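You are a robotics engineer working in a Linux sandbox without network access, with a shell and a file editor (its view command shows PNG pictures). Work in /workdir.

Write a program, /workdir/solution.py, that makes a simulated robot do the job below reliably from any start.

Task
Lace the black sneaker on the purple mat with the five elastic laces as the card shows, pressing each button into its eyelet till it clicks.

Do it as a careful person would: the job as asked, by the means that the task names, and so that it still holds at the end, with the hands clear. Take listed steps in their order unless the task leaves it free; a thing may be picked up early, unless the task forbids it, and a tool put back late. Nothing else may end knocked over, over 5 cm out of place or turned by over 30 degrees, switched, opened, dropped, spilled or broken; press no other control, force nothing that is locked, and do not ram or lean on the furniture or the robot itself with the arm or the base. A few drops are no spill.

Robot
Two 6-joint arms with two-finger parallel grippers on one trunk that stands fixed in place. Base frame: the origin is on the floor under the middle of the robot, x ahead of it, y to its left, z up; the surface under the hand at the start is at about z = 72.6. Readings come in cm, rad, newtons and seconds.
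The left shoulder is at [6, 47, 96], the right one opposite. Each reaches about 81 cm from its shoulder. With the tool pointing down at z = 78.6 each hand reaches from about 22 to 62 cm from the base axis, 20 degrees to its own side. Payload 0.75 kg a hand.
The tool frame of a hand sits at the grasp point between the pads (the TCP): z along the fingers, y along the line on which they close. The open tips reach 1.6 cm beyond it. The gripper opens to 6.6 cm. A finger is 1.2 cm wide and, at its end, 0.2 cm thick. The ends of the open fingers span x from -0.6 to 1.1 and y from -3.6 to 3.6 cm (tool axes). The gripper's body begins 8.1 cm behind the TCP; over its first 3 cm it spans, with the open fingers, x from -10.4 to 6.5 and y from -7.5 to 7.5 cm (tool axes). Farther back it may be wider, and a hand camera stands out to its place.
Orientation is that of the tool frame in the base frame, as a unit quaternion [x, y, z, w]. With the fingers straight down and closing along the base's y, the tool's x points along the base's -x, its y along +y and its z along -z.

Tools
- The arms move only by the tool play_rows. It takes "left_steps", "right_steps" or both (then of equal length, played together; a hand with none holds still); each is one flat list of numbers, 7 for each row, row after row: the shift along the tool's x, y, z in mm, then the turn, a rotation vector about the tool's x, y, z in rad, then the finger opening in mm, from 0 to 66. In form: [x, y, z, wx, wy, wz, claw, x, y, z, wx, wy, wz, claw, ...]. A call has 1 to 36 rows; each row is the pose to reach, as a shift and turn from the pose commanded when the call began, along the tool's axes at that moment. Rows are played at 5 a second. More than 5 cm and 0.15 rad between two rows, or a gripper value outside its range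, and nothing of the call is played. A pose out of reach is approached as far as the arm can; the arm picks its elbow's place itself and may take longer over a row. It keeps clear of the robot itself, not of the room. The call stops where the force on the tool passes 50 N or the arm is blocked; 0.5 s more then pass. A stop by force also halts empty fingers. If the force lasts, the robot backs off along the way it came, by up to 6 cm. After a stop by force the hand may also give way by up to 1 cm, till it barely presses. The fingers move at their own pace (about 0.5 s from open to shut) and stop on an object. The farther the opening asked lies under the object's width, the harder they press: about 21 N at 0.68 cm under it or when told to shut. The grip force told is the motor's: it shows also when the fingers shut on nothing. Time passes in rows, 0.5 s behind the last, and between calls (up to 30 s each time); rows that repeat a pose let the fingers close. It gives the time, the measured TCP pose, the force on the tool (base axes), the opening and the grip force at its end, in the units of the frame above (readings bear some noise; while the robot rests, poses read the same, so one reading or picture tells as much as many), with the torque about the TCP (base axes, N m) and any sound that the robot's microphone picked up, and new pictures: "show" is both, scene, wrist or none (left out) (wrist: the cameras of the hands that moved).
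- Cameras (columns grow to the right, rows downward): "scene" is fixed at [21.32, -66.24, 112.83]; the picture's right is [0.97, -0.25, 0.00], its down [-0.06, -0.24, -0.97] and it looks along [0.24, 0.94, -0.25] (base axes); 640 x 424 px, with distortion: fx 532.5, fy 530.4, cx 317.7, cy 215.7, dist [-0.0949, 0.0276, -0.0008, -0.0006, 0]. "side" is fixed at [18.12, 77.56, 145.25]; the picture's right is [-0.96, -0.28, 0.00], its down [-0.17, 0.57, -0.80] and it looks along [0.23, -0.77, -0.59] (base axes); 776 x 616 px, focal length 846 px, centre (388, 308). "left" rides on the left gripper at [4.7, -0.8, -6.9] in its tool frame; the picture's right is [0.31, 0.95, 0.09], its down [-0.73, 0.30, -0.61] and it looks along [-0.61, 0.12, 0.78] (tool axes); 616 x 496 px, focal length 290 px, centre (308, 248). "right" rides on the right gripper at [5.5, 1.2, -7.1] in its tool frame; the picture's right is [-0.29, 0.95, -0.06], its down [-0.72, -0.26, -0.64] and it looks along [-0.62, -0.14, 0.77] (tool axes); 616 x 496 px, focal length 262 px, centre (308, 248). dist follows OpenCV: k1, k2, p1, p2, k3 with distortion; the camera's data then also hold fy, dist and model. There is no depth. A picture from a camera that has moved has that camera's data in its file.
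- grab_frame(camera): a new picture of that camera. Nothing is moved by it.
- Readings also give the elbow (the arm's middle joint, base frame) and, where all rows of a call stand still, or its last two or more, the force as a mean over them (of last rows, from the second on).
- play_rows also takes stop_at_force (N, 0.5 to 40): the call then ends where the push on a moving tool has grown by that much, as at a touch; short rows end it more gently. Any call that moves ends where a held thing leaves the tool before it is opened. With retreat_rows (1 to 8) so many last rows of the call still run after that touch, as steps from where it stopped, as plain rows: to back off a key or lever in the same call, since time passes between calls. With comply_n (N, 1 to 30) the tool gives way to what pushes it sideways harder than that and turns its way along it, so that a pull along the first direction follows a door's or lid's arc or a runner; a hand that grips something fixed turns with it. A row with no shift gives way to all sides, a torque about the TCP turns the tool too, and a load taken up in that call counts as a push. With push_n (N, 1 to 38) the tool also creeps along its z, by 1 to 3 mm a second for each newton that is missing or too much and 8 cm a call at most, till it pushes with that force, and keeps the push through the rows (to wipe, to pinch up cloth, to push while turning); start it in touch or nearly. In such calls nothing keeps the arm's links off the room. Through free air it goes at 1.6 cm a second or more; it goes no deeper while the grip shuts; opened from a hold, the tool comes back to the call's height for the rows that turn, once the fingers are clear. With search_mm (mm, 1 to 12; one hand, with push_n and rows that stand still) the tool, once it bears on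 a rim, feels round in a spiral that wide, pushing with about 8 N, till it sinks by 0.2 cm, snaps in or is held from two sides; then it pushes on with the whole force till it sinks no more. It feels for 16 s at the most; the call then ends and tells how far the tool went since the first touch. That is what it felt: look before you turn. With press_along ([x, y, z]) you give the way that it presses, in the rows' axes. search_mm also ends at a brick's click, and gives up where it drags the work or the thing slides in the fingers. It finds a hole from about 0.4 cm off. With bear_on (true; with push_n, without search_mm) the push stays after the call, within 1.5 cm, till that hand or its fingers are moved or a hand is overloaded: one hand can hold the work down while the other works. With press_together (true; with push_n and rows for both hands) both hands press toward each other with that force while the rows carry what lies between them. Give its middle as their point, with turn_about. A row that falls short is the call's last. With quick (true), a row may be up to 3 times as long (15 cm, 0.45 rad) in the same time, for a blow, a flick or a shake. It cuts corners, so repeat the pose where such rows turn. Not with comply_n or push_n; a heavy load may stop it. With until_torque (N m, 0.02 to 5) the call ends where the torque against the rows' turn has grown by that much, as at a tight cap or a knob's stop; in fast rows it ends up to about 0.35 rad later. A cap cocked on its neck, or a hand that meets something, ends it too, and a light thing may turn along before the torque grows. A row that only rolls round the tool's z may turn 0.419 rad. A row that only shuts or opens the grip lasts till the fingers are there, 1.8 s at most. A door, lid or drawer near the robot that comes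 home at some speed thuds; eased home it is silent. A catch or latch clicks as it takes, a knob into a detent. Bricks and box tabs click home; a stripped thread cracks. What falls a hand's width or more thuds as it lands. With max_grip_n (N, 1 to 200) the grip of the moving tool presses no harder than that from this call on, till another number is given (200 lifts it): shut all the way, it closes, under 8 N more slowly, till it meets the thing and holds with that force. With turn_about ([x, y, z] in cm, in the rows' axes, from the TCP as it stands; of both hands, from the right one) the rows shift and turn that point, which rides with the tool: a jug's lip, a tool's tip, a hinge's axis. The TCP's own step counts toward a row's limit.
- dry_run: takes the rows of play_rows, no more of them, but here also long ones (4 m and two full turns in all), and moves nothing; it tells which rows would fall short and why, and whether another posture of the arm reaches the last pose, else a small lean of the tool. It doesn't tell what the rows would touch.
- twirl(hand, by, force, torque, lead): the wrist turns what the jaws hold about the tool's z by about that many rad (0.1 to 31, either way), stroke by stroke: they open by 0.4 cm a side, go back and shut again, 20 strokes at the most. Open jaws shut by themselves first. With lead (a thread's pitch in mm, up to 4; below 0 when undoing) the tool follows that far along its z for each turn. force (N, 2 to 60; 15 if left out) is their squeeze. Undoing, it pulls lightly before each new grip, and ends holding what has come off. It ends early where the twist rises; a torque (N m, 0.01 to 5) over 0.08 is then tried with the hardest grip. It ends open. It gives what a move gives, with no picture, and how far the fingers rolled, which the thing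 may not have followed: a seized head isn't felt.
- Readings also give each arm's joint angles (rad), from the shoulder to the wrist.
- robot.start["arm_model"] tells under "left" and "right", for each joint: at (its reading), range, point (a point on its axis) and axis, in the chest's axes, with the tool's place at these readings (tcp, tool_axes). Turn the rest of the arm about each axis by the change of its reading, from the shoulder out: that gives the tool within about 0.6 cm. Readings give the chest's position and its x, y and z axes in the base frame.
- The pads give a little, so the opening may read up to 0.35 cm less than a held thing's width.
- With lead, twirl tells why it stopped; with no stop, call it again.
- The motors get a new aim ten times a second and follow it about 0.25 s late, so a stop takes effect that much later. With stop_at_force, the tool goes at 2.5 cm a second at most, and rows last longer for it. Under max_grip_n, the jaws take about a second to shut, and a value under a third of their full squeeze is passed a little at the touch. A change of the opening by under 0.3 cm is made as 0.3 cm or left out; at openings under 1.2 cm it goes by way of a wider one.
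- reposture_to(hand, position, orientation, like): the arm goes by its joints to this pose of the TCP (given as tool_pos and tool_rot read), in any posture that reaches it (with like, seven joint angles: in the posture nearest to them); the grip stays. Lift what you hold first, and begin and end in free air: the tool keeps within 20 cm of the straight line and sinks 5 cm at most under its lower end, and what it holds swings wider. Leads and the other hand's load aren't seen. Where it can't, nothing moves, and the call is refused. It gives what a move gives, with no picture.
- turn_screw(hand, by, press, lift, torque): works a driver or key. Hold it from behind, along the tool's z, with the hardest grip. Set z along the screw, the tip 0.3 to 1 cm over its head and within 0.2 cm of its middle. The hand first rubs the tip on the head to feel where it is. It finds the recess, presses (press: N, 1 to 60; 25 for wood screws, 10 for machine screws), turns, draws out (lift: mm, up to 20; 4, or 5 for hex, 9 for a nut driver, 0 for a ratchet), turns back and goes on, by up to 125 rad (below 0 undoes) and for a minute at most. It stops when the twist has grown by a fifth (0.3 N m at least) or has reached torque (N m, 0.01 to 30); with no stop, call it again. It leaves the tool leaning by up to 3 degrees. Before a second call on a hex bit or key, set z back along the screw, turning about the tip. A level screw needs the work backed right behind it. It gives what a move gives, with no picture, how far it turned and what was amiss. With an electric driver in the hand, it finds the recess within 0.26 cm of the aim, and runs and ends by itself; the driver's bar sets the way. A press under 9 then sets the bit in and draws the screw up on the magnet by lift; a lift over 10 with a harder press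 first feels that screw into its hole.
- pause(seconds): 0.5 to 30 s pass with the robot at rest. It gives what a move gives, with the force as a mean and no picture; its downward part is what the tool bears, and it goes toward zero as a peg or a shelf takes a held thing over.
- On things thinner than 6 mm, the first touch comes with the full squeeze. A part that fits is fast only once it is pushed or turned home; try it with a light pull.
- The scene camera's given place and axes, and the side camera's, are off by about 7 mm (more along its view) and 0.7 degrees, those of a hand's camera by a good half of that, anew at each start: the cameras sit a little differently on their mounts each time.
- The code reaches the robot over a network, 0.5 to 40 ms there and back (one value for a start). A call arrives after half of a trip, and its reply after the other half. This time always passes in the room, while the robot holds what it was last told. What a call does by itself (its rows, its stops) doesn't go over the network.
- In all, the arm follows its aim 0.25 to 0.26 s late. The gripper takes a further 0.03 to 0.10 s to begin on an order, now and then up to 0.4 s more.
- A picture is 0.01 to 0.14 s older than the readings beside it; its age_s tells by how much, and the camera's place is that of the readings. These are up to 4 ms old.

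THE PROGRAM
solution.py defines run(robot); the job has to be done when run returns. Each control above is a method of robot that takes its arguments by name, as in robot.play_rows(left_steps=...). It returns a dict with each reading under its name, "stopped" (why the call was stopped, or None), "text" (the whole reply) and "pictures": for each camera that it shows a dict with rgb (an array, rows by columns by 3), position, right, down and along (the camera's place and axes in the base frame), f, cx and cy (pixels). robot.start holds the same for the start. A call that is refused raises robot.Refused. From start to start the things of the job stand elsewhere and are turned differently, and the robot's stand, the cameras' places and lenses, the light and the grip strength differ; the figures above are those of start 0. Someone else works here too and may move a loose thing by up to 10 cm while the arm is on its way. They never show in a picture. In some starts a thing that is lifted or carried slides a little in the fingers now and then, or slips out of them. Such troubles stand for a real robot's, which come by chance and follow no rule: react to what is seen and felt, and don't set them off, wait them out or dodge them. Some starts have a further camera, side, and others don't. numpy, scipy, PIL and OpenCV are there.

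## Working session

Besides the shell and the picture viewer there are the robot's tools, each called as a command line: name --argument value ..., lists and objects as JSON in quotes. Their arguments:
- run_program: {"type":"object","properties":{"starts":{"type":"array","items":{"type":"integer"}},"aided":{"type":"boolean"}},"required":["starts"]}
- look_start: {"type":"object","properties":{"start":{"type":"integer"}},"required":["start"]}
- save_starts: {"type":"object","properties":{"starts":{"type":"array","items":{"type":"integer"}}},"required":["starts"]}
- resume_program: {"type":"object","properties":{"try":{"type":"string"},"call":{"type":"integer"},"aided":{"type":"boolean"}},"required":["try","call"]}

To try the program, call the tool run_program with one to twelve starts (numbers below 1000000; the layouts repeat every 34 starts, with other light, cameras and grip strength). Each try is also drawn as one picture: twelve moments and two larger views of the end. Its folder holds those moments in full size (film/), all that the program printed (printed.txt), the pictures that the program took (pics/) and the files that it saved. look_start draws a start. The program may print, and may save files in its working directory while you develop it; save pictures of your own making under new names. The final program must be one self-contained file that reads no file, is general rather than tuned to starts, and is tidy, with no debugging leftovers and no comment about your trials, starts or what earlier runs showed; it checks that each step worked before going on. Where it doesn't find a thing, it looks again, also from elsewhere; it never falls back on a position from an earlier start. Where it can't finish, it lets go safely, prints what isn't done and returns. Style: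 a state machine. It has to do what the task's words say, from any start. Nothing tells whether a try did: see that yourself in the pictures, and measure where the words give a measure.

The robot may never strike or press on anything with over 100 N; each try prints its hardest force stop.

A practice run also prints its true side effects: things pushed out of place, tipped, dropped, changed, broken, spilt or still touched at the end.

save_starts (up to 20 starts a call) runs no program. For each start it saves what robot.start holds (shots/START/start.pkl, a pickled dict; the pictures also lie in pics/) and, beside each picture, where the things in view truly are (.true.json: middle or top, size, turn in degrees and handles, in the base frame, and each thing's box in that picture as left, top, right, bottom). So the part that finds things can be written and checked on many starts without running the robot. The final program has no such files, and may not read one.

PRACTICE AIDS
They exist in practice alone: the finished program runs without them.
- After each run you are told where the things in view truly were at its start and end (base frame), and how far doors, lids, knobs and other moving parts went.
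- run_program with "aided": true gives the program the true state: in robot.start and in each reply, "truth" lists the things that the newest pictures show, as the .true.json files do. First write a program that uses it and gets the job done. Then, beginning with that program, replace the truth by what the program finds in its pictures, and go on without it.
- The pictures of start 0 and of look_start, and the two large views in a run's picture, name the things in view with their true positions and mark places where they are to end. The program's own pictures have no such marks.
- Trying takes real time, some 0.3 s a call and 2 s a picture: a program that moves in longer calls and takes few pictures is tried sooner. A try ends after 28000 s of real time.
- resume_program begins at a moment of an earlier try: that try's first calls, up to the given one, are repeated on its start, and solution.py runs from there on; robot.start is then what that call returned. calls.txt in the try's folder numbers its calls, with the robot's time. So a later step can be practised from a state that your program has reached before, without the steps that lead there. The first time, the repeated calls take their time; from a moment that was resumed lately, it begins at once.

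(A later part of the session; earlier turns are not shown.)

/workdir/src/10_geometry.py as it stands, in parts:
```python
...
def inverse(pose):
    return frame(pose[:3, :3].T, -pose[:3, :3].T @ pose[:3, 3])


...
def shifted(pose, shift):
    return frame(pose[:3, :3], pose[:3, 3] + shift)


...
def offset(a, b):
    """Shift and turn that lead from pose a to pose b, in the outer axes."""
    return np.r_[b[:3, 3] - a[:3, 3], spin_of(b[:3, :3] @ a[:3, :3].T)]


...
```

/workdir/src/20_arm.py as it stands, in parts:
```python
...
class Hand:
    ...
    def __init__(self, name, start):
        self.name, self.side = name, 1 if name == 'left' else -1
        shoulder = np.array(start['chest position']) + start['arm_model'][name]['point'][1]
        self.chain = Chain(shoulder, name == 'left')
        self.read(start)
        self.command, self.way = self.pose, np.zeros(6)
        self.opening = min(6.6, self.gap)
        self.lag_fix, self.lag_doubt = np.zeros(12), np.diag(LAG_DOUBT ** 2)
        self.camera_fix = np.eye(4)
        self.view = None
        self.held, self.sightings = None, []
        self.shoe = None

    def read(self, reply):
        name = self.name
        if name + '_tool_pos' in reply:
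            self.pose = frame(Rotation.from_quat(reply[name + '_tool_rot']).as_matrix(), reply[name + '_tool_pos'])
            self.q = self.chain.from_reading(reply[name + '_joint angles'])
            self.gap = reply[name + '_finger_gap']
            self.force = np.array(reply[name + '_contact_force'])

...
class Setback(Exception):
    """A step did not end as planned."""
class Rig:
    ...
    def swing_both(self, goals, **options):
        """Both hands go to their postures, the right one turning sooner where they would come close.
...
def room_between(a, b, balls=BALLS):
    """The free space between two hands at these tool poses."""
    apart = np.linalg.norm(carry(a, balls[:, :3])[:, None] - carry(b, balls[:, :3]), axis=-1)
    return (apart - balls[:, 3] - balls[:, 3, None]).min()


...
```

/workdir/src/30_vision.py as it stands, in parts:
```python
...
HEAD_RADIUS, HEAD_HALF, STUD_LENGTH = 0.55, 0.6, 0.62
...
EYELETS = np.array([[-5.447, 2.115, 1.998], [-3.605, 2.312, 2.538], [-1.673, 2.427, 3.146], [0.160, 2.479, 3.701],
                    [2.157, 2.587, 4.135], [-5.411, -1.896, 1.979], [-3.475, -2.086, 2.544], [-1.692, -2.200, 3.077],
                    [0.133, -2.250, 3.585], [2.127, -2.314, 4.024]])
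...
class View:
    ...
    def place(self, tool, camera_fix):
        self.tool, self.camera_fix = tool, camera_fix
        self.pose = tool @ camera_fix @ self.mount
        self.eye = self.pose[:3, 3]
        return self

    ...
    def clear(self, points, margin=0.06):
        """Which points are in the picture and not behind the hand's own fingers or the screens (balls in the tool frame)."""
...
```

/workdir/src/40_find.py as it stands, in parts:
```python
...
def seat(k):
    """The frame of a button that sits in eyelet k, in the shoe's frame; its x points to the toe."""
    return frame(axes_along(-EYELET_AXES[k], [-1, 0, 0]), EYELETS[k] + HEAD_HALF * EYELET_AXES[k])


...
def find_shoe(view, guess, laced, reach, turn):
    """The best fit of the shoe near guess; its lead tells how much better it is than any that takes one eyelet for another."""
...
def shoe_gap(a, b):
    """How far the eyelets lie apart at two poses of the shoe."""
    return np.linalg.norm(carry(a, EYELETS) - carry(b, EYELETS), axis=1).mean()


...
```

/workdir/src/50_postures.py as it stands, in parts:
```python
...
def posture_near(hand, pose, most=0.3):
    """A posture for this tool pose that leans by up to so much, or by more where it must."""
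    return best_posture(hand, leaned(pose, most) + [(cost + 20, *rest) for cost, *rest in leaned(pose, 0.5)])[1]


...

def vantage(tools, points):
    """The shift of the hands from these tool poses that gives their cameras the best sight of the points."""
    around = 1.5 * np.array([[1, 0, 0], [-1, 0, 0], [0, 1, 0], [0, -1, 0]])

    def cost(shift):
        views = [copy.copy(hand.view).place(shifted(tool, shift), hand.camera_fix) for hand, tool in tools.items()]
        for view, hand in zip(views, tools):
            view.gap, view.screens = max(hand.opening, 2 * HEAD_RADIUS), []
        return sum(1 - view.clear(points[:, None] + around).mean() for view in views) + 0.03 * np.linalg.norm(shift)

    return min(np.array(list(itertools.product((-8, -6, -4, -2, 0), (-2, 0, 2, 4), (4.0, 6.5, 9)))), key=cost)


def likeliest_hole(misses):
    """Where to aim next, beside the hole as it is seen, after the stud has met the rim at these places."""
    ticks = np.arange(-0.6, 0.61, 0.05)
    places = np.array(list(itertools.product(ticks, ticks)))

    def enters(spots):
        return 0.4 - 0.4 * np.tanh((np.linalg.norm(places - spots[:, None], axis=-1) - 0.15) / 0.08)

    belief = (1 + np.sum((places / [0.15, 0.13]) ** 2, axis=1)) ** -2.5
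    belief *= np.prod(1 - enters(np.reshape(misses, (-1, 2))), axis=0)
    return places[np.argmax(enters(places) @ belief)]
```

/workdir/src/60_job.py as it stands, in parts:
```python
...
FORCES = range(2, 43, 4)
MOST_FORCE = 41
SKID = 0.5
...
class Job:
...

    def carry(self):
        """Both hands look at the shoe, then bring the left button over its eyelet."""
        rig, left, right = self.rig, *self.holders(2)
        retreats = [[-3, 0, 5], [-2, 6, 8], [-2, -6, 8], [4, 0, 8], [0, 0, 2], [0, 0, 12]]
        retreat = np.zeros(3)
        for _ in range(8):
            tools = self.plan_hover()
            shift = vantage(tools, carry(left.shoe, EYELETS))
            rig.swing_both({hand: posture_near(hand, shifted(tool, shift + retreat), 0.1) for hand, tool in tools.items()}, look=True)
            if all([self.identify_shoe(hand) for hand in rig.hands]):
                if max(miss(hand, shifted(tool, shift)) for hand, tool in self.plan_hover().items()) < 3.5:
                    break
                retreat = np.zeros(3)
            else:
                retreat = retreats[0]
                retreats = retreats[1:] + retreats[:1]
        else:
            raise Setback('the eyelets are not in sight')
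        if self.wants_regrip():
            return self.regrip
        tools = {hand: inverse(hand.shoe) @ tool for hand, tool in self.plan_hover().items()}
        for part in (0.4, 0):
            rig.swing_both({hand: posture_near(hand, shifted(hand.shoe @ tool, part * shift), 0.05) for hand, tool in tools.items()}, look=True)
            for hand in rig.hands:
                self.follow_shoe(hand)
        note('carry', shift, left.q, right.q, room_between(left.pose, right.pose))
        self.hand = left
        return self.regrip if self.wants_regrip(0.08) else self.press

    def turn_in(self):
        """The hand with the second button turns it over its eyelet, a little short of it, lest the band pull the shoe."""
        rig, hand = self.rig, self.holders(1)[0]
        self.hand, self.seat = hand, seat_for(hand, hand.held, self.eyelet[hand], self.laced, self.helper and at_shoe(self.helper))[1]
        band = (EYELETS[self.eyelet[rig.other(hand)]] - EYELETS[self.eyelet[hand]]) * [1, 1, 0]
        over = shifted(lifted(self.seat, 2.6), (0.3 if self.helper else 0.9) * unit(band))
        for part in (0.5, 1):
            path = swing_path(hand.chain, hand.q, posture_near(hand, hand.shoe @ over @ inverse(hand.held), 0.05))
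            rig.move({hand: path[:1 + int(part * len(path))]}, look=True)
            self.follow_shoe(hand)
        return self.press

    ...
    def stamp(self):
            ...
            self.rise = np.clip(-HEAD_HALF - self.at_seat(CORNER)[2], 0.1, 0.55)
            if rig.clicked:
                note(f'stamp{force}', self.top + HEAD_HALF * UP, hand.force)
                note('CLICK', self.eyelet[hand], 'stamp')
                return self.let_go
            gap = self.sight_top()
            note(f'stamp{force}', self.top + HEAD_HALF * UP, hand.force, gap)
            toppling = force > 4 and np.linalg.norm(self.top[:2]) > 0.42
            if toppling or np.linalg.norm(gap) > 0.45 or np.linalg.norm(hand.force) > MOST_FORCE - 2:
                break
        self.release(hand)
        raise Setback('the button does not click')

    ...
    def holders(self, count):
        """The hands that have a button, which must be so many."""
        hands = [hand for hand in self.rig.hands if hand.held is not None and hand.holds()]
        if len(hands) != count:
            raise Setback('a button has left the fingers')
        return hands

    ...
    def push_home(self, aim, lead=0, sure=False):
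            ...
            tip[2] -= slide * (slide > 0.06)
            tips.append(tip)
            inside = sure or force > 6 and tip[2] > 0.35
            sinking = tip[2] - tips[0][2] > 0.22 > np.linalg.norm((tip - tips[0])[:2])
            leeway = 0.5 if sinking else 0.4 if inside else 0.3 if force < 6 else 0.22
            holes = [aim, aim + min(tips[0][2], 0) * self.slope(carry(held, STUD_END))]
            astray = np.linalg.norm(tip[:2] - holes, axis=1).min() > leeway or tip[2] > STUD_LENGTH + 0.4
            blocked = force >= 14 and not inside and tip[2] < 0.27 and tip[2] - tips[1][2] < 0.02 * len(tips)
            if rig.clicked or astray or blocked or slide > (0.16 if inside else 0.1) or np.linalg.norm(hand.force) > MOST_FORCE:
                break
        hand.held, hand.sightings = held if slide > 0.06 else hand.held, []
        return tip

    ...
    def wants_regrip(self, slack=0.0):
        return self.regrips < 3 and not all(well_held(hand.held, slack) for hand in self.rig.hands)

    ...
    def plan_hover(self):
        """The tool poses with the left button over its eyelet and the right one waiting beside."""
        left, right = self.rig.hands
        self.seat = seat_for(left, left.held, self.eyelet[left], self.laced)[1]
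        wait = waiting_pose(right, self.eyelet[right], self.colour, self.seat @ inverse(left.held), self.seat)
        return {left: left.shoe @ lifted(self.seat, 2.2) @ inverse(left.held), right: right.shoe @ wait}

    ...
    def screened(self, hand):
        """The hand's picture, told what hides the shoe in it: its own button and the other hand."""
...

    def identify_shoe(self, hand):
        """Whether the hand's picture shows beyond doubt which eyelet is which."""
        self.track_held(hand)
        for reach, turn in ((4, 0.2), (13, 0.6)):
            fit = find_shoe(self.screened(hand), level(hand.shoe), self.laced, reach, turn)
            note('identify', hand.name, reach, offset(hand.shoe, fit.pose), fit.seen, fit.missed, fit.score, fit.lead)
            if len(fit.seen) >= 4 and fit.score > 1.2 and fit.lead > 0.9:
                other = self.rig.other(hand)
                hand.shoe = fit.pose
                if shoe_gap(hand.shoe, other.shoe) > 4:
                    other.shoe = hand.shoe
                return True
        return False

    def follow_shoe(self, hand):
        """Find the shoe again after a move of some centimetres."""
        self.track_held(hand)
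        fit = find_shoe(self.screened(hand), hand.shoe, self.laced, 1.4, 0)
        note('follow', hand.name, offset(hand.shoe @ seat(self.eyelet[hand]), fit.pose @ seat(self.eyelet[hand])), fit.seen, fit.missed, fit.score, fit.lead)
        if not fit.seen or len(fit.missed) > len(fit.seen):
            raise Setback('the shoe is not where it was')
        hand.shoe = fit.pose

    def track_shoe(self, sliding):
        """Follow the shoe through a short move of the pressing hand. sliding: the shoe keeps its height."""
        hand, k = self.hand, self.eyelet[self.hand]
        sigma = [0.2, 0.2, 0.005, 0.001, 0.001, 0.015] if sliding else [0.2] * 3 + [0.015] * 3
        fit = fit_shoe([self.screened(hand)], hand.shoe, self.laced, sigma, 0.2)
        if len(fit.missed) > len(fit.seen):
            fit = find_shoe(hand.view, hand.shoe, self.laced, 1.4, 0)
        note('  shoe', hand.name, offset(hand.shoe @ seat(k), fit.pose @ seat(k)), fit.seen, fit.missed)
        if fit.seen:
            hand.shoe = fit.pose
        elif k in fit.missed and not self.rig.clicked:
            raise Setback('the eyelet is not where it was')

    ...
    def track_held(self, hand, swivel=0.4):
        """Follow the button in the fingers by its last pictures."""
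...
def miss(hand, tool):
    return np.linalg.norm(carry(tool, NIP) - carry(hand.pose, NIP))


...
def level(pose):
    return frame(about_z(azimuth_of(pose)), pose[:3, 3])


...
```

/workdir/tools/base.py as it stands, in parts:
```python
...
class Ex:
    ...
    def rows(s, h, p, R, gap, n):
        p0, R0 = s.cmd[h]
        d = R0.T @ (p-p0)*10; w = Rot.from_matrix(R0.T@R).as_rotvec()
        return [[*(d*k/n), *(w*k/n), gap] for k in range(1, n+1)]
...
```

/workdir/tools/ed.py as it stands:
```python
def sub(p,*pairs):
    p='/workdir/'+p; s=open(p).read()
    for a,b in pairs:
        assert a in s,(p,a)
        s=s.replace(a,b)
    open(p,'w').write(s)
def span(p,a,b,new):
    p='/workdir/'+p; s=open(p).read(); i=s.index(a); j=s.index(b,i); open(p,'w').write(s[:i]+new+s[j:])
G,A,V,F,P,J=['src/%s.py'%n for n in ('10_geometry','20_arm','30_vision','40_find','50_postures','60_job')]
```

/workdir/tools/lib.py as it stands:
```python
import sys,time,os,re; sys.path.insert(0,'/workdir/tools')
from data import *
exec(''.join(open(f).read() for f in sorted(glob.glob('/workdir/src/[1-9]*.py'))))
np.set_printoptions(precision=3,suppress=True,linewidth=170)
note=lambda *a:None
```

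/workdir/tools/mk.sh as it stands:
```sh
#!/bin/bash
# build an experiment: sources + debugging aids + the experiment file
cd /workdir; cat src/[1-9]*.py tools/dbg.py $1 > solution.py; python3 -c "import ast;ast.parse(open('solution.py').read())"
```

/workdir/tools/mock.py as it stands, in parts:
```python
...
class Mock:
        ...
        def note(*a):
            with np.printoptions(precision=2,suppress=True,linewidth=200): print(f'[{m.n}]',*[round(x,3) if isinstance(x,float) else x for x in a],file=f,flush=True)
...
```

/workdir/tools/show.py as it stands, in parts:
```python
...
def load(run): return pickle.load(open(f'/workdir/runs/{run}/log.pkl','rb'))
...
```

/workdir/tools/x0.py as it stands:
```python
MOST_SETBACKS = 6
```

View /workdir/view/a.png

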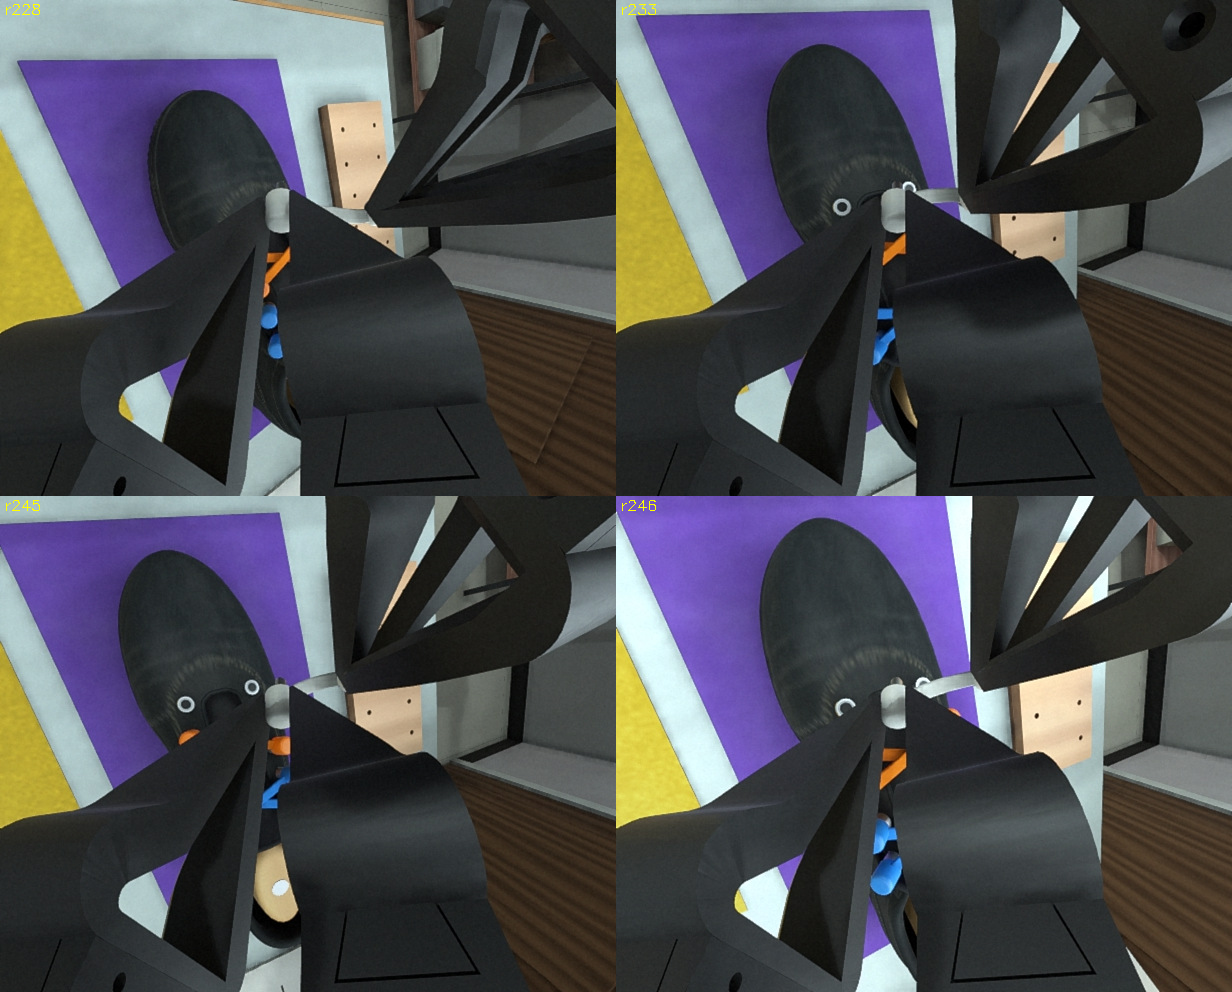

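```bash
cd /workdir && mkdir -p old/v038 && cp src/*.py old/v038/ && python3 - <<'E'
exec(open('tools/ed.py').read())
span(J,"    def carry(self):","    def turn_in(self):",'''    def carry(self):
        """Both hands look at the shoe, then bring the left button over its eyelet."""
        rig, left, right = self.rig, *self.holders(2)
        retreats = itertools.cycle([[-3, 0, 5], [4, 0, 8], [-2, 6, 8], [-2, -6, 8], [0, 0, 2], [0, 0, 12]])
        retreat, ahead = np.zeros(3), max(EYELETS[3, 0] - EYELETS[self.eyelet[left], 0], 0)
        left.sure = right.sure = False
        for _ in range(9):
            tools = self.plan_hover()
            shift = vantage(tools, carry(left.shoe, EYELETS), ahead)
            rig.swing_both({hand: posture_near(hand, shifted(tool, shift + retreat), 0.1) for hand, tool in tools.items()}, look=True)
            for hand in rig.hands:
                self.track_held(hand)
                self.identify_shoe(hand)
            sure = left.sure and right.sure
            if sure and max(miss(hand, shifted(tool, shift)) for hand, tool in self.plan_hover().items()) < 3.5:
                break
            retreat = np.zeros(3) if sure else next(retreats)
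        else:
            raise Setback('the eyelets are not in sight')
        if self.wants_regrip():
            return self.regrip
        tools = {hand: inverse(hand.shoe) @ tool for hand, tool in self.plan_hover().items()}
        for part in (0.4, 0):
            rig.swing_both({hand: posture_near(hand, shifted(hand.shoe @ tool, part * shift), 0.05) for hand, tool in tools.items()}, look=True)
            self.follow_shoe(left)
            self.follow_shoe(right, needed=False)
        note('carry', shift, left.q, right.q, room_between(left.pose, right.pose))
        self.hand = left
        return self.regrip if self.wants_regrip(0.08) else self.press

''')
span(J,"    def identify_shoe(self, hand):","    def track_shoe(",'''    def identify_shoe(self, hand):
        """Whether the hand's picture shows beyond doubt which eyelet is which."""
        for reach, turn in ((4, 0.2), (13, 0.6)):
            fit = find_shoe(self.screened(hand), level(hand.shoe), self.laced, reach, turn)
            note('identify', hand.name, reach, offset(hand.shoe, fit.pose), fit.seen, fit.missed, fit.score, fit.lead)
            if len(fit.seen) >= 4 and fit.score > 1.2 and fit.lead > 0.9:
                other = self.rig.other(hand)
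                moved = hand.sure and shoe_gap(hand.shoe, fit.pose) > 2
                hand.shoe, hand.sure = fit.pose, True
                if moved or shoe_gap(hand.shoe, other.shoe) > 4:
                    other.shoe, other.sure = hand.shoe, False
                return True
        return False

    def follow_shoe(self, hand, needed=True):
        """Find the shoe again after a move of some centimetres."""
        self.track_held(hand)
        fit = find_shoe(self.screened(hand), hand.shoe, self.laced, 1.4, 0)
        note('follow', hand.name, offset(hand.shoe @ seat(self.eyelet[hand]), fit.pose @ seat(self.eyelet[hand])), fit.seen, fit.missed, fit.score, fit.lead)
        if fit.seen and len(fit.missed) <= len(fit.seen):
            hand.shoe = fit.pose
        elif not self.identify_shoe(hand) and needed:
            raise Setback('the shoe is not where it was')

''')
sub(A,("        self.shoe = None\n","        self.shoe, self.sure = None, False\n"))
span(P,"def vantage(","def likeliest_hole",'''def vantage(tools, points, ahead=0.0):
    """The shift of the hands from these tool poses, at most so far ahead, that gives their cameras the best sight of the points."""
    around = 1.5 * np.array([[1, 0, 0], [-1, 0, 0], [0, 1, 0], [0, -1, 0]])

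    def cost(shift):
        views = [copy.copy(hand.view).place(shifted(tool, shift), hand.camera_fix) for hand, tool in tools.items()]
        for view, hand in zip(views, tools):
            view.gap, view.screens = max(hand.opening, 2 * HEAD_RADIUS), []
        seen = np.array([view.clear(points[:, None] + around).mean() for view in views])
        return np.sum(1 - seen + 2 * np.maximum(0.4 - seen, 0)) + 0.03 * np.linalg.norm(shift)

    return min(np.array(list(itertools.product(np.arange(-8, ahead + 0.3, 2), (-2, 0, 2, 4), (4.0, 6.5, 9)))), key=cost)


''')
E
grep -h -E "identify" runs/03[1-7]_*/debug.txt | wc -l; cat tools/show.py | head -60; cat tools/mock.py | head -80
```

```text
816
exec(open('/workdir/tools/lib.py').read())
from plot import grid
def load(run): return pickle.load(open(f'/workdir/runs/{run}/log.pkl','rb'))
def pic(log,i,h):
    p=dict(log[i][2]['pictures'][h])
    if p['rgb'].ndim<3: p['rgb']=np.ascontiguousarray(cv2.imdecode(p['rgb'],1)[...,::-1])
    return p
def view_at(log,i,h,fix=None):
    H=Hand(h,log[0][2])
    for j in range(i+1): H.read(log[j][2])
    if fix is not None: H.camera_fix=fix
    H.view=View(pic(log,i,h),H); return H
def fixof(run,h): return pickle.loads(pickle.load(open(f'/workdir/runs/{run}/states.pkl','rb'))[-1][2])[3][h=='right']['camera_fix']
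def camfix(log,h,idx=(0,1,2)): return find_camera_fix([view_at(log,i,h).view for i in idx])[0]
def crop(view,centre,r,k,bodies=(),label='',gain=1.0):
    c=np.round(centre).astype(int)
    M=np.array([[k,0,(r-c[0]+0.5)*k-0.5],[0,k,(r-c[1]+0.5)*k-0.5]],float)
    im=cv2.warpAffine(np.clip(view.rgb*float(gain),0,255).astype(np.uint8),M,(2*r*k,2*r*k),flags=cv2.INTER_CUBIC)
    for pts,col in bodies:
        uv=view.project(pts)*k+M[:,2]
        cv2.polylines(im,[np.round(cv2.convexHull(uv.astype(np.float32))*16).astype(np.int32)],True,col,1,cv2.LINE_AA,4)
    cv2.putText(im,label,(4,14),0,0.5,(255,255,0)); return im
def trace(log,h):
    """per call: (i, q, q_cmd, tau, pose, cmd)"""
    H=Hand(h,log[0][2]); cmd=H.pose; out=[]
    for i,(name,kw,rep) in enumerate(log):
        if not i: continue
        if h+'_steps' in kw and name=='play_rows':
            r=np.array(kw[h+'_steps'][-7:]); cmd=cmd@frame(spin(r[3:6]),r[:3]/10)
        if name=='reposture_to' and kw['hand']==h: cmd=frame(Rotation.from_quat(kw['orientation']).as_matrix(),kw['position'])
        if h+'_tool_pos' not in rep: continue
        H.read(rep); P=H.chain.postures(cmd)
        qc=min(P,key=lambda q:abs(q-H.q).sum()) if P else H.q*np.nan; J=H.chain.jacobian(H.q)
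        out.append((i,H.q,qc,J[:3].T@H.force/100+J[3:].T@np.array(rep[h+'_wrist_torque']),H.pose,cmd))
    return out
def snap(run,call):
    S=[s for s in pickle.load(open(f'/workdir/runs/{run}/states.pkl','rb')) if s[0]<=call][-1]; _,job,rig,hands=pickle.loads(S[2]); return job,dict(zip(('left','right'),hands))
"""A crude kinematic stand-in for the robot, to smoke-test the program offline: mock.py start [start ...] [name=value ...]"""
exec(open('/workdir/tools/show.py').read())
RGB={'blue':(40,110,200),'orange':(240,120,35),'white':(235,235,235)}
class Mock:
    class Refused(Exception): pass
    def __init__(s,n,events={}):
        st=s.st=start_of(n); s.H={h:Hand(h,st) for h in ('left','right')}; s.n=0; s.events=events; s.time=0
        s.V={h:View(st['pictures'][h],s.H[h]) for h in s.H}
        s.S=frame(*(shoe_of(n) or (about_z(0.02),[42.7,-4.1,77.1])))
        B=np.array([t['centre'] for t in truth_of(n) if 'button' in t['name']]); W=[t['centre'] for t in truth_of(n) if 'white' in t['name']]
        if len(B)>=8 and W:
            d=np.linalg.svd(B-B.mean(0))[2][0]; d*=np.sign(d[0]); s.B=frame(about_z(np.arctan2(d[1],d[0])),[*np.mean(W,0)[:2],s.S[2,3]-3.4])
        else: s.B=frame(None,s.S[:3,3]+[3,18,-3.4])
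        if not shoe_of(n): s.S[1,3]=s.B[1,3]-16.5
        s.cols=['orange','blue','white','orange','blue']; s.btn={(k,e):('block',stand(k,c,e)) for k,c in enumerate(s.cols) for e in (1,-1)}
        s.room=s.sroom=99; s.stretch=0; s.heard=None; s.rng=np.random.default_rng(n)
        s.start={**st,**s.reply(s.H)}
    def where(s,b):
        kind,p=s.btn[b]
        if kind=='hang':
            o=s.where((b[0],-b[1])); return frame(axes_along(UP),o[:3,3]-0.92*SPAN[s.cols[b[0]]]*UP)
        return {'block':s.B,'shoe':s.S,'world':np.eye(4)}.get(kind,None)@p if kind not in s.H else s.H[kind].pose@p
    def draw(s,h):
        v=copy.copy(s.V[h]).place(s.H[h].pose,np.eye(4)); im=np.full((496,616,3),185,np.uint8)
        def poly(P,c):
            P=P[v.depth(P)>1]
            if len(P)>2: cv2.fillConvexPoly(im,np.round(cv2.convexHull(v.project(P).clip(-9e3,9e3).astype(np.float32))*16).astype(np.int32),c,cv2.LINE_8,4)
        box=lambda x,y,z:np.array(list(itertools.product(np.linspace(-x,x,7),(-y,y),z)))
        poly(carry(s.S,box(16,9,[-5])),(110,60,170)); poly(carry(s.B,box(9.3,4.3,[-0.6,-2])),(235,185,125)); poly(carry(s.S,np.r_[box(14,4.5,[-5]),box(8,3,[1.5]),box(4,3.2,[4])+[3,0,0]]),(35,35,35))
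        items=[]
        for k in range(10):
            T=s.S@seat(k); items.append((T[:3,3]+T[:3,2]*0.9,[(carry(T,turned([(0.47,0.6),(0.47,1.1)])),(190,190,190))]+([(carry(T,HOLE),(30,30,30))] if (v.eye-T[:3,3])@T[:3,2]<0 else [])))
        for b in s.btn:
            poly(carry(s.B@stand(b[0],s.cols[b[0]],b[1]),HOLE),(50,35,20))
        for b in s.btn:
            T=s.where(b); c=RGB[s.cols[b[0]]]; items.append((T[:3,3],([] if s.btn[b][0] in('block','shoe') else [(carry(T,STUD),(110,110,110))])+[(carry(T,HEAD),c)]))
            if b[1]==1:
                a,e=carry(T,[0,0,0.4]),carry(s.where((b[0],-1)),[0,0,0.4]); poly(carry(frame(axes_along(e-a),a),turned([(0.28,0.6),(0.28,np.linalg.norm(e-a)-0.6)])),c)
        for H in s.H.values():
            for side in (1,-1): items.append((carry(H.pose,[0.4,side*(H.gap/2+0.3),1.6]),[(carry(H.pose,finger_corners(1.1 if 0.7<H.gap<1.1 else H.gap,side,7)),(25,25,25))]))
        for _,ps in sorted(items,key=lambda i:-np.linalg.norm(i[0]-v.eye)):
            for P,c in ps: poly(P,c)
        im=cv2.GaussianBlur(im,(0,0),0.6)
        return dict(rgb=im,f=v.f,cx=v.centre[0],cy=v.centre[1],position=v.eye,right=v.pose[:3,0],down=v.pose[:3,1],along=v.pose[:3,2])
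    def reply(s,show=(),stopped=None):
        r={'text':'','stopped':stopped,'heard':s.heard,'time_s':round(s.time,1),'pictures':{h:s.draw(h) for h in show}}; s.heard=None; s.last=r['pictures'] or getattr(s,'last',None)
        for h,H in s.H.items(): r.update({h+'_tool_pos':H.pose[:3,3],h+'_tool_rot':Rotation.from_matrix(H.pose[:3,:3]).as_quat(),h+'_joint angles':H.chain.to_reading(H.q),h+'_finger_gap':H.gap,h+'_contact_force':[0,0,0]})
        return r
    def grab_frame(s,camera): s.n+=1; return s.reply([camera])
    def pause(s,seconds): s.n+=1; s.time+=seconds; return s.reply()
    def drop(s,h):
        for b,(kind,p) in s.btn.items():
            if kind==h:
                o=(b[0],-b[1]); T=s.where(b); L=0.9*SPAN[s.cols[b[0]]]; a=s.rng.uniform(0,6.28); d=np.array([np.cos(a),np.sin(a),0])
                if s.btn[o][0] in s.H: s.btn[b]=('hang',None)
                elif s.btn[o][0]=='shoe': s.btn[b]=('shoe',frame(axes_along(d),[s.btn[o][1][0,3]-1.5,0,s.btn[o][1][2,3]-0.8]))
                else:
                    c=np.array([*T[:2,3],s.S[2,3]-4.6]); s.btn[b]=('world',frame(axes_along(d),c-d*L/2)); s.btn[o]=('world',frame(axes_along(-d),c+d*L/2)); print('   lace let fall from',round(T[2,3]-c[2],1))
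    def play_rows(s,show='none',**kw):
        s.n+=1; rows={h:np.reshape(kw[h+'_steps'],(-1,7)) for h in s.H if h+'_steps' in kw}; base={h:s.H[h].command for h in rows}; count=len(next(iter(rows.values()))); stopped=None
        assert 1<=count<=36; s.time+=0.2*count+0.5
        for i in range(count):
            for h,R in rows.items():
                H=s.H[h]; cmd=base[h]@frame(spin(R[i,3:6]),R[i,:3]/10); g=offset(H.command,cmd); assert np.linalg.norm(g[:3])<5 and np.linalg.norm(g[3:])<0.15 and 0<=R[i,6]<=66
                H.command=cmd; P=H.chain.postures(cmd); q=min(P,key=lambda q:abs(q-H.q).sum()) if P else H.chain.follow(H.q,cmd)
                if abs(q-H.q).max()>0.9: print('   JUMP',s.n,h,H.q,q); q=H.chain.follow(H.q,cmd)
                H.q=np.clip(H.q,q-H.lag(q,1),q-H.lag(q,-1)); H.pose=H.chain.forward(H.q)
                mine=[b for b in s.btn if s.btn[b][0]==h]
                if R[i,6]>11: s.drop(h); H.gap=R[i,6]/10
                elif H.gap>1.1:
                    b=min(s.btn,key=lambda b:np.linalg.norm(s.where(b)[:3,3]-carry(H.pose,NIP))); T=inverse(H.pose)@s.where(b); H.gap=0.13
                    if np.linalg.norm(T[:3,3]-NIP)<0.8: s.btn[b]=(h,squared(T)); H.gap=0.96; o=(b[0],-b[1]); s.btn[o]=('hang',None) if s.btn[o][0] in ('block','world') else s.btn[o]
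                for b in mine:
                    for k in range(10):
                        t=carry(inverse(s.S@seat(k))@s.where(b),STUD_END)-STUD_END
                        if abs(t[0])<0.6 and abs(t[1])<1.3 and -0.15<t[2]<1.5 and not getattr(s,'pulling',0): s.btn[b]=('shoe',seat(k)); s.heard='snap'; s.sat=getattr(s,'sat',[])+[k]; break
            s.room=min(s.room,room_between(s.H['left'].pose,s.H['right'].pose)); s.sroom=min(s.sroom,*[shoe_room(H.pose,s.S) for H in s.H.values() if abs(carry(inverse(s.S),H.pose[:3,3])[1])<9]or[99])
            s.stretch=max(s.stretch,*[np.linalg.norm(s.where((k,1))[:3,3]-s.where((k,-1))[:3,3])/SPAN[c] for k,c in enumerate(s.cols)])
            e=s.events.get(s.n)
            if e and i==count//2:
```

```bash
cd /workdir && python3 - <<'E'
exec(open('tools/ed.py').read())
sub(A,("        self.shoe, self.sure = None, False\n","        self.shoe = None\n"))
span(J,"    def carry(self):","    def turn_in(self):",'''    def carry(self):
        """Both hands look at the shoe till each is sure of the eyelets, then bring the left button over its eyelet."""
        rig, left, right = self.rig, *self.holders(2)
        retreats = itertools.cycle([[-3, 0, 5], [4, 0, 8], [-2, 6, 8], [-2, -6, 8], [0, 0, 2], [0, 0, 12]])
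        retreat, sure = np.zeros(3), set()
        for _ in range(9):
            tools = self.plan_hover()
            shift = vantage(tools, carry(left.shoe, EYELETS), max(-EYELETS[self.eyelet[left], 0], 0))
            rig.swing_both({hand: posture_near(hand, shifted(tool, shift + retreat), 0.1) for hand, tool in tools.items()}, look=True)
            for hand in rig.hands:
                self.track_held(hand)
            finders = [hand for hand in rig.hands if self.identify_shoe(hand)]
            if len(finders) == 1 and shoe_gap(left.shoe, right.shoe) > 4.5:
                rig.other(finders[0]).shoe, sure = finders[0].shoe, set()
            sure.update(finders)
            if len(sure) == 2 and max(miss(hand, shifted(tool, shift)) for hand, tool in self.plan_hover().items()) < 3.5:
                break
            retreat = np.zeros(3) if len(sure) == 2 else next(retreats)
        else:
            raise Setback('the eyelets are not in sight')
        if self.wants_regrip():
            return self.regrip
        tools = {hand: inverse(hand.shoe) @ tool for hand, tool in self.plan_hover().items()}
        for part in (0.4, 0):
            rig.swing_both({hand: posture_near(hand, shifted(hand.shoe @ tool, part * shift), 0.05) for hand, tool in tools.items()}, look=True)
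            self.follow_shoe(right)
            if not self.follow_shoe(left):
                raise Setback('the shoe is not where it was')
        note('carry', shift, left.q, right.q, room_between(left.pose, right.pose))
        self.hand = left
        return self.regrip if self.wants_regrip(0.08) else self.press

''')
sub(J,("""look=True)
            self.follow_shoe(hand)
        return self.press
""","""look=True)
            found = self.follow_shoe(hand) or self.identify_shoe(hand)
        if not found:
            raise Setback('the shoe is not where it was')
        return self.press
"""))
span(J,"    def identify_shoe(self, hand):","    def track_shoe(",'''    def identify_shoe(self, hand):
        """Whether the hand's picture shows beyond doubt which eyelet is which."""
        for reach, turn in ((4, 0.2), (13, 0.6)):
            fit = find_shoe(self.screened(hand), level(hand.shoe), self.laced, reach, turn)
            note('identify', hand.name, reach, offset(hand.shoe, fit.pose), fit.seen, fit.missed, fit.score, fit.lead)
            if len(fit.seen) >= 4 and fit.score > 1.2 and fit.lead > 0.9:
                hand.shoe = fit.pose
                return True
        return False

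    def follow_shoe(self, hand):
        """Whether the shoe is found again after a move of some centimetres."""
        self.track_held(hand)
        fit = find_shoe(self.screened(hand), hand.shoe, self.laced, 1.4, 0)
        note('follow', hand.name, offset(hand.shoe @ seat(self.eyelet[hand]), fit.pose @ seat(self.eyelet[hand])), fit.seen, fit.missed, fit.score, fit.lead)
        if not fit.seen or len(fit.missed) > len(fit.seen):
            return False
        hand.shoe = fit.pose
        return True

''')
E
python3 - <<'E'
exec(open('/workdir/tools/show.py').read())
import glob
G=[]
for r in sorted(glob.glob('/workdir/runs/03[1-7]_*')):
    try: S=pickle.load(open(r+'/states.pkl','rb'))
    except Exception: continue
    g=[]
    for a,b in zip(S,S[1:]):
        if a[1]=='carry' and b[1]=='press':
            h=pickle.loads(b[2])[3]; g.append(shoe_gap(h[0]['shoe'],h[1]['shoe']))
    if g: G.append(max(g))
print(np.sort(np.round(G,1)))
E
```

```text
[0.4 0.5 0.5 0.6 0.7 0.8 0.8 0.8 0.8 0.9 0.9 1.  1.  1.  1.  1.1 1.1 1.1 1.1 1.1 1.2 1.2 1.2 1.2 1.2 1.2 1.2 1.3 1.3 1.3 1.3 1.3 1.3 1.4 1.4 1.4 1.4 1.4 1.4 1.6 1.6 1.6
 1.6 1.7 1.7 1.8 1.8 1.9 1.9 2.  2.  2.  2.  2.1 2.1 2.1 2.2 2.3 2.3 2.4]
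```

```bash
cd /workdir && sed -i 's/shoe_gap(left.shoe, right.shoe) > 4.5/shoe_gap(left.shoe, right.shoe) > 4/' src/60_job.py && python3 - <<'E'
import glob,re,collections
import numpy as np
C=collections.Counter(); rows=[]
for f in sorted(glob.glob('/workdir/runs/03[1-7]_*/debug.txt')):
    L=[l for l in open(f) if re.search(r'\] (push\d|stamp\d|CLICK|SETBACK|lift|STATE stamp)',l)]
    for a,b in zip(L,L[1:]):
        m=re.search(r'\] (push|stamp)(\d+) \[([^\]]*)\] \[([^\]]*)\] ?(\S*)',a)
        if m and 'CLICK' in b: C[m[1],int(m[2])]+=1
        if m and int(m[2])>=34: rows.append((f.split('/')[3],a.split()[0],m[1]+m[2],round(float(np.linalg.norm(np.array(m[4].split(),float))),1),m[5],b.split('] ')[1][:14].strip()))
print(sorted(C.items()))
for r in rows: print(*r)
E
```

```text
[(('push', 6), 10), (('push', 10), 98), (('push', 14), 156), (('push', 18), 125), (('push', 22), 91), (('push', 26), 54), (('push', 30), 21), (('push', 34), 5), (('push', 38), 4), (('push', 42), 2), (('stamp', 8), 4), (('stamp', 14), 3), (('stamp', 20), 6), (('stamp', 24), 2)]
031_start100 [99 push34 40.8 0.263 push38 [-0.11
031_start100 [100 push38 37.1 0.24 push42 [-0.12
031_start100 [101 push42 39.1 0.24 lift 1 0.052 [
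031_start75 [131 push34 37.4 -0.331 push38 [ 0.1
031_start75 [132 push38 43.8 -0.331 lift 1 0.03 [
031_start75 [151 push34 37.4 -0.322 push38 [-0.02
031_start75 [152 push38 38.1 -0.322 push42 [-0.03
031_start75 [153 push42 42.7 -0.322 lift 1 0.043 [
031_start75 [169 push34 36.1 -0.363 push38 [ 0.05
031_start75 [170 push38 41.7 -0.363 STATE stamp
031_start75 [291 push34 35.4 0.029 push38 [-0.06
031_start75 [292 push38 42.1 0.029 lift 1 0.337 [
031_start79 [71 push34 30.3 0.283 push38 [-0.33
031_start79 [72 push38 29.2 0.283 CLICK 8 0
031_start79 [152 push34 25.6 0.039 CLICK 9 2
031_start94 [91 push34 39.0 -0.084 push38 [-0.01
031_start94 [92 push38 46.0 -0.084 lift 1 0.064 [
031_start96 [79 push34 30.6 0.137 CLICK 8 2
031_start99 [133 push34 25.7 0.088 lift 1 -0.015
031_start99 [206 push34 34.4 -0.037 push38 [-0.14
031_start99 [207 push38 40.6 -0.037 push42 [-0.2
031_start99 [208 push42 46.4 -0.013 lift 1 -0.01 [
032_start116 [38 push34 34.2 0.213 push38 [-0.07
032_start116 [39 push38 34.3 0.189 CLICK 4 0
032_start116 [102 push34 27.1 0.014 push38 [ 0.14
032_start116 [103 push38 27.5 -0.034 push42 [ 0.13
032_start116 [104 push42 35.6 -0.058 lift 1 -0.009
032_start116 [275 push34 33.1 0.117 push38 [ 0.16
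032_start116 [276 push38 36.3 0.117 push42 [ 0.12
032_start116 [277 push42 37.2 0.045 CLICK 0 0
033_start123 [134 push34 27.2 -0.042 CLICK 9 1
033_start124 [66 push34 34.5 0.14 CLICK 8 2
033_start127 [105 push34 27.4 0.249 push38 [-0.2
033_start127 [106 push38 29.4 0.226 push42 [-0.15
033_start127 [107 push42 33.6 0.202 lift 1 0.033 [
034_start127 [15 push34 26.3 0.249 push38 [-0.15
034_start127 [16 push38 28.2 0.226 CLICK 9 0
035_start206 [224 push34 31.7 0.224 push38 [0.07 0
035_start206 [225 push38 35.7 0.2 CLICK 0 0
035_start210 [165 push34 33.9 -0.09 push38 [ 0.16
035_start210 [166 push38 38.9 -0.09 push42 [ 0.14
035_start210 [167 push42 39.8 -0.09 STATE stamp
037_start215 [100 push34 33.4 0.106 CLICK 8 4
037_start216 [152 push34 32.8 -0.195 push38 [ 0.05
037_start216 [153 push38 35.1 -0.219 push42 [ 0.13
037_start216 [154 push42 42.6 -0.29 STATE stamp
037_start219 [60 push34 38.3 -0.287 push38 [0.01 0
037_start219 [61 push38 39.7 -0.287 SETBACK stoppe
037_start219 [86 push34 35.1 -0.249 push38 [ 0.03
037_start219 [87 push38 34.3 -0.296 push42 [ 0.02
037_start219 [88 push42 40.0 -0.273 lift 1 0.024 [
037_start219 [101 push34 35.4 -0.297 push38 [0.   0
037_start219 [102 push38 37.1 -0.297 push42 [-0.01
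037_start219 [103 push42 38.6 -0.344 STATE stamp
037_start221 [267 push34 34.1 -0.023 push38 [-0.05
037_start221 [268 push38 37.9 -0.023 push42 [-0.08
037_start221 [269 push42 34.6 0.001 CLICK 6 1
037_start223 [74 push34 29.3 0.023 push38 [-0.11
037_start223 [75 push38 30.3 -0.074 STATE stamp
037_start223 [158 push34 29.9 0.11 push38 [-0.01
037_start223 [159 push38 32.8 0.013 lift 1 -0.013
037_start223 [172 push34 27.4 -0.06 push38 [-0.04
037_start223 [173 push38 30.2 -0.109 push42 [ 0.06
037_start223 [174 push42 33.6 -0.303 STATE stamp
037_start223 [335 push34 29.4 -0.193 lift 1 0.156 [
037_start223 [348 push34 33.5 -0.071 push38 [-0.1
037_start223 [349 push38 36.6 -0.071 push42 [-0.08
037_start223 [350 push42 39.8 -0.071 STATE stamp
```

```bash
cd /workdir && python3 - <<'E'
import glob,re
J=[]
for f in sorted(glob.glob('/workdir/runs/03[1-7]_*/debug.txt')):
    L=[l for l in open(f) if re.search(r'\] (push\d|stamp\d|CLICK|SETBACK|lift|STATE stamp)',l)]
    for a,b in zip(L,L[1:]):
        m=re.search(r'\] (push)(\d+) \[([^\]]*)\] \[([^\]]*)\] ?(\S*)',a)
        if m and 'CLICK' in b and float(m[5])<-0.03: J.append((float(m[5]),int(m[2])))
print(sorted(J))
exec(open('tools/ed.py').read())
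sub(J,("MOST_FORCE = 41","MOST_FORCE = 38"),("> MOST_FORCE - 2:","> MOST_FORCE:"),
("""            if rig.clicked or astray or blocked or slide > (0.16 if inside else 0.1) or np.linalg.norm(hand.force) > MOST_FORCE:
""","""            slipping = slide > (0.16 if inside else 0.1) or force > 24 and juts[-1] < -0.17
            if rig.clicked or astray or blocked or slipping or np.linalg.norm(hand.force) > MOST_FORCE:
"""))
E
tools/mk.sh tools/x0.py && python3 tools/mock.py 0 2>&1 | tail -8
```

```text
[(-0.246, 14), (-0.129, 14), (-0.093, 14), (-0.042, 34)]
All ten buttons have clicked and are seen in their eyelets.
0 calls 208 t 441 sat [4, 8, 3, 9, 2, 6, 1, 7, 0, 5] room 2.1 2.4 stretch 1.34 cpu 45
```

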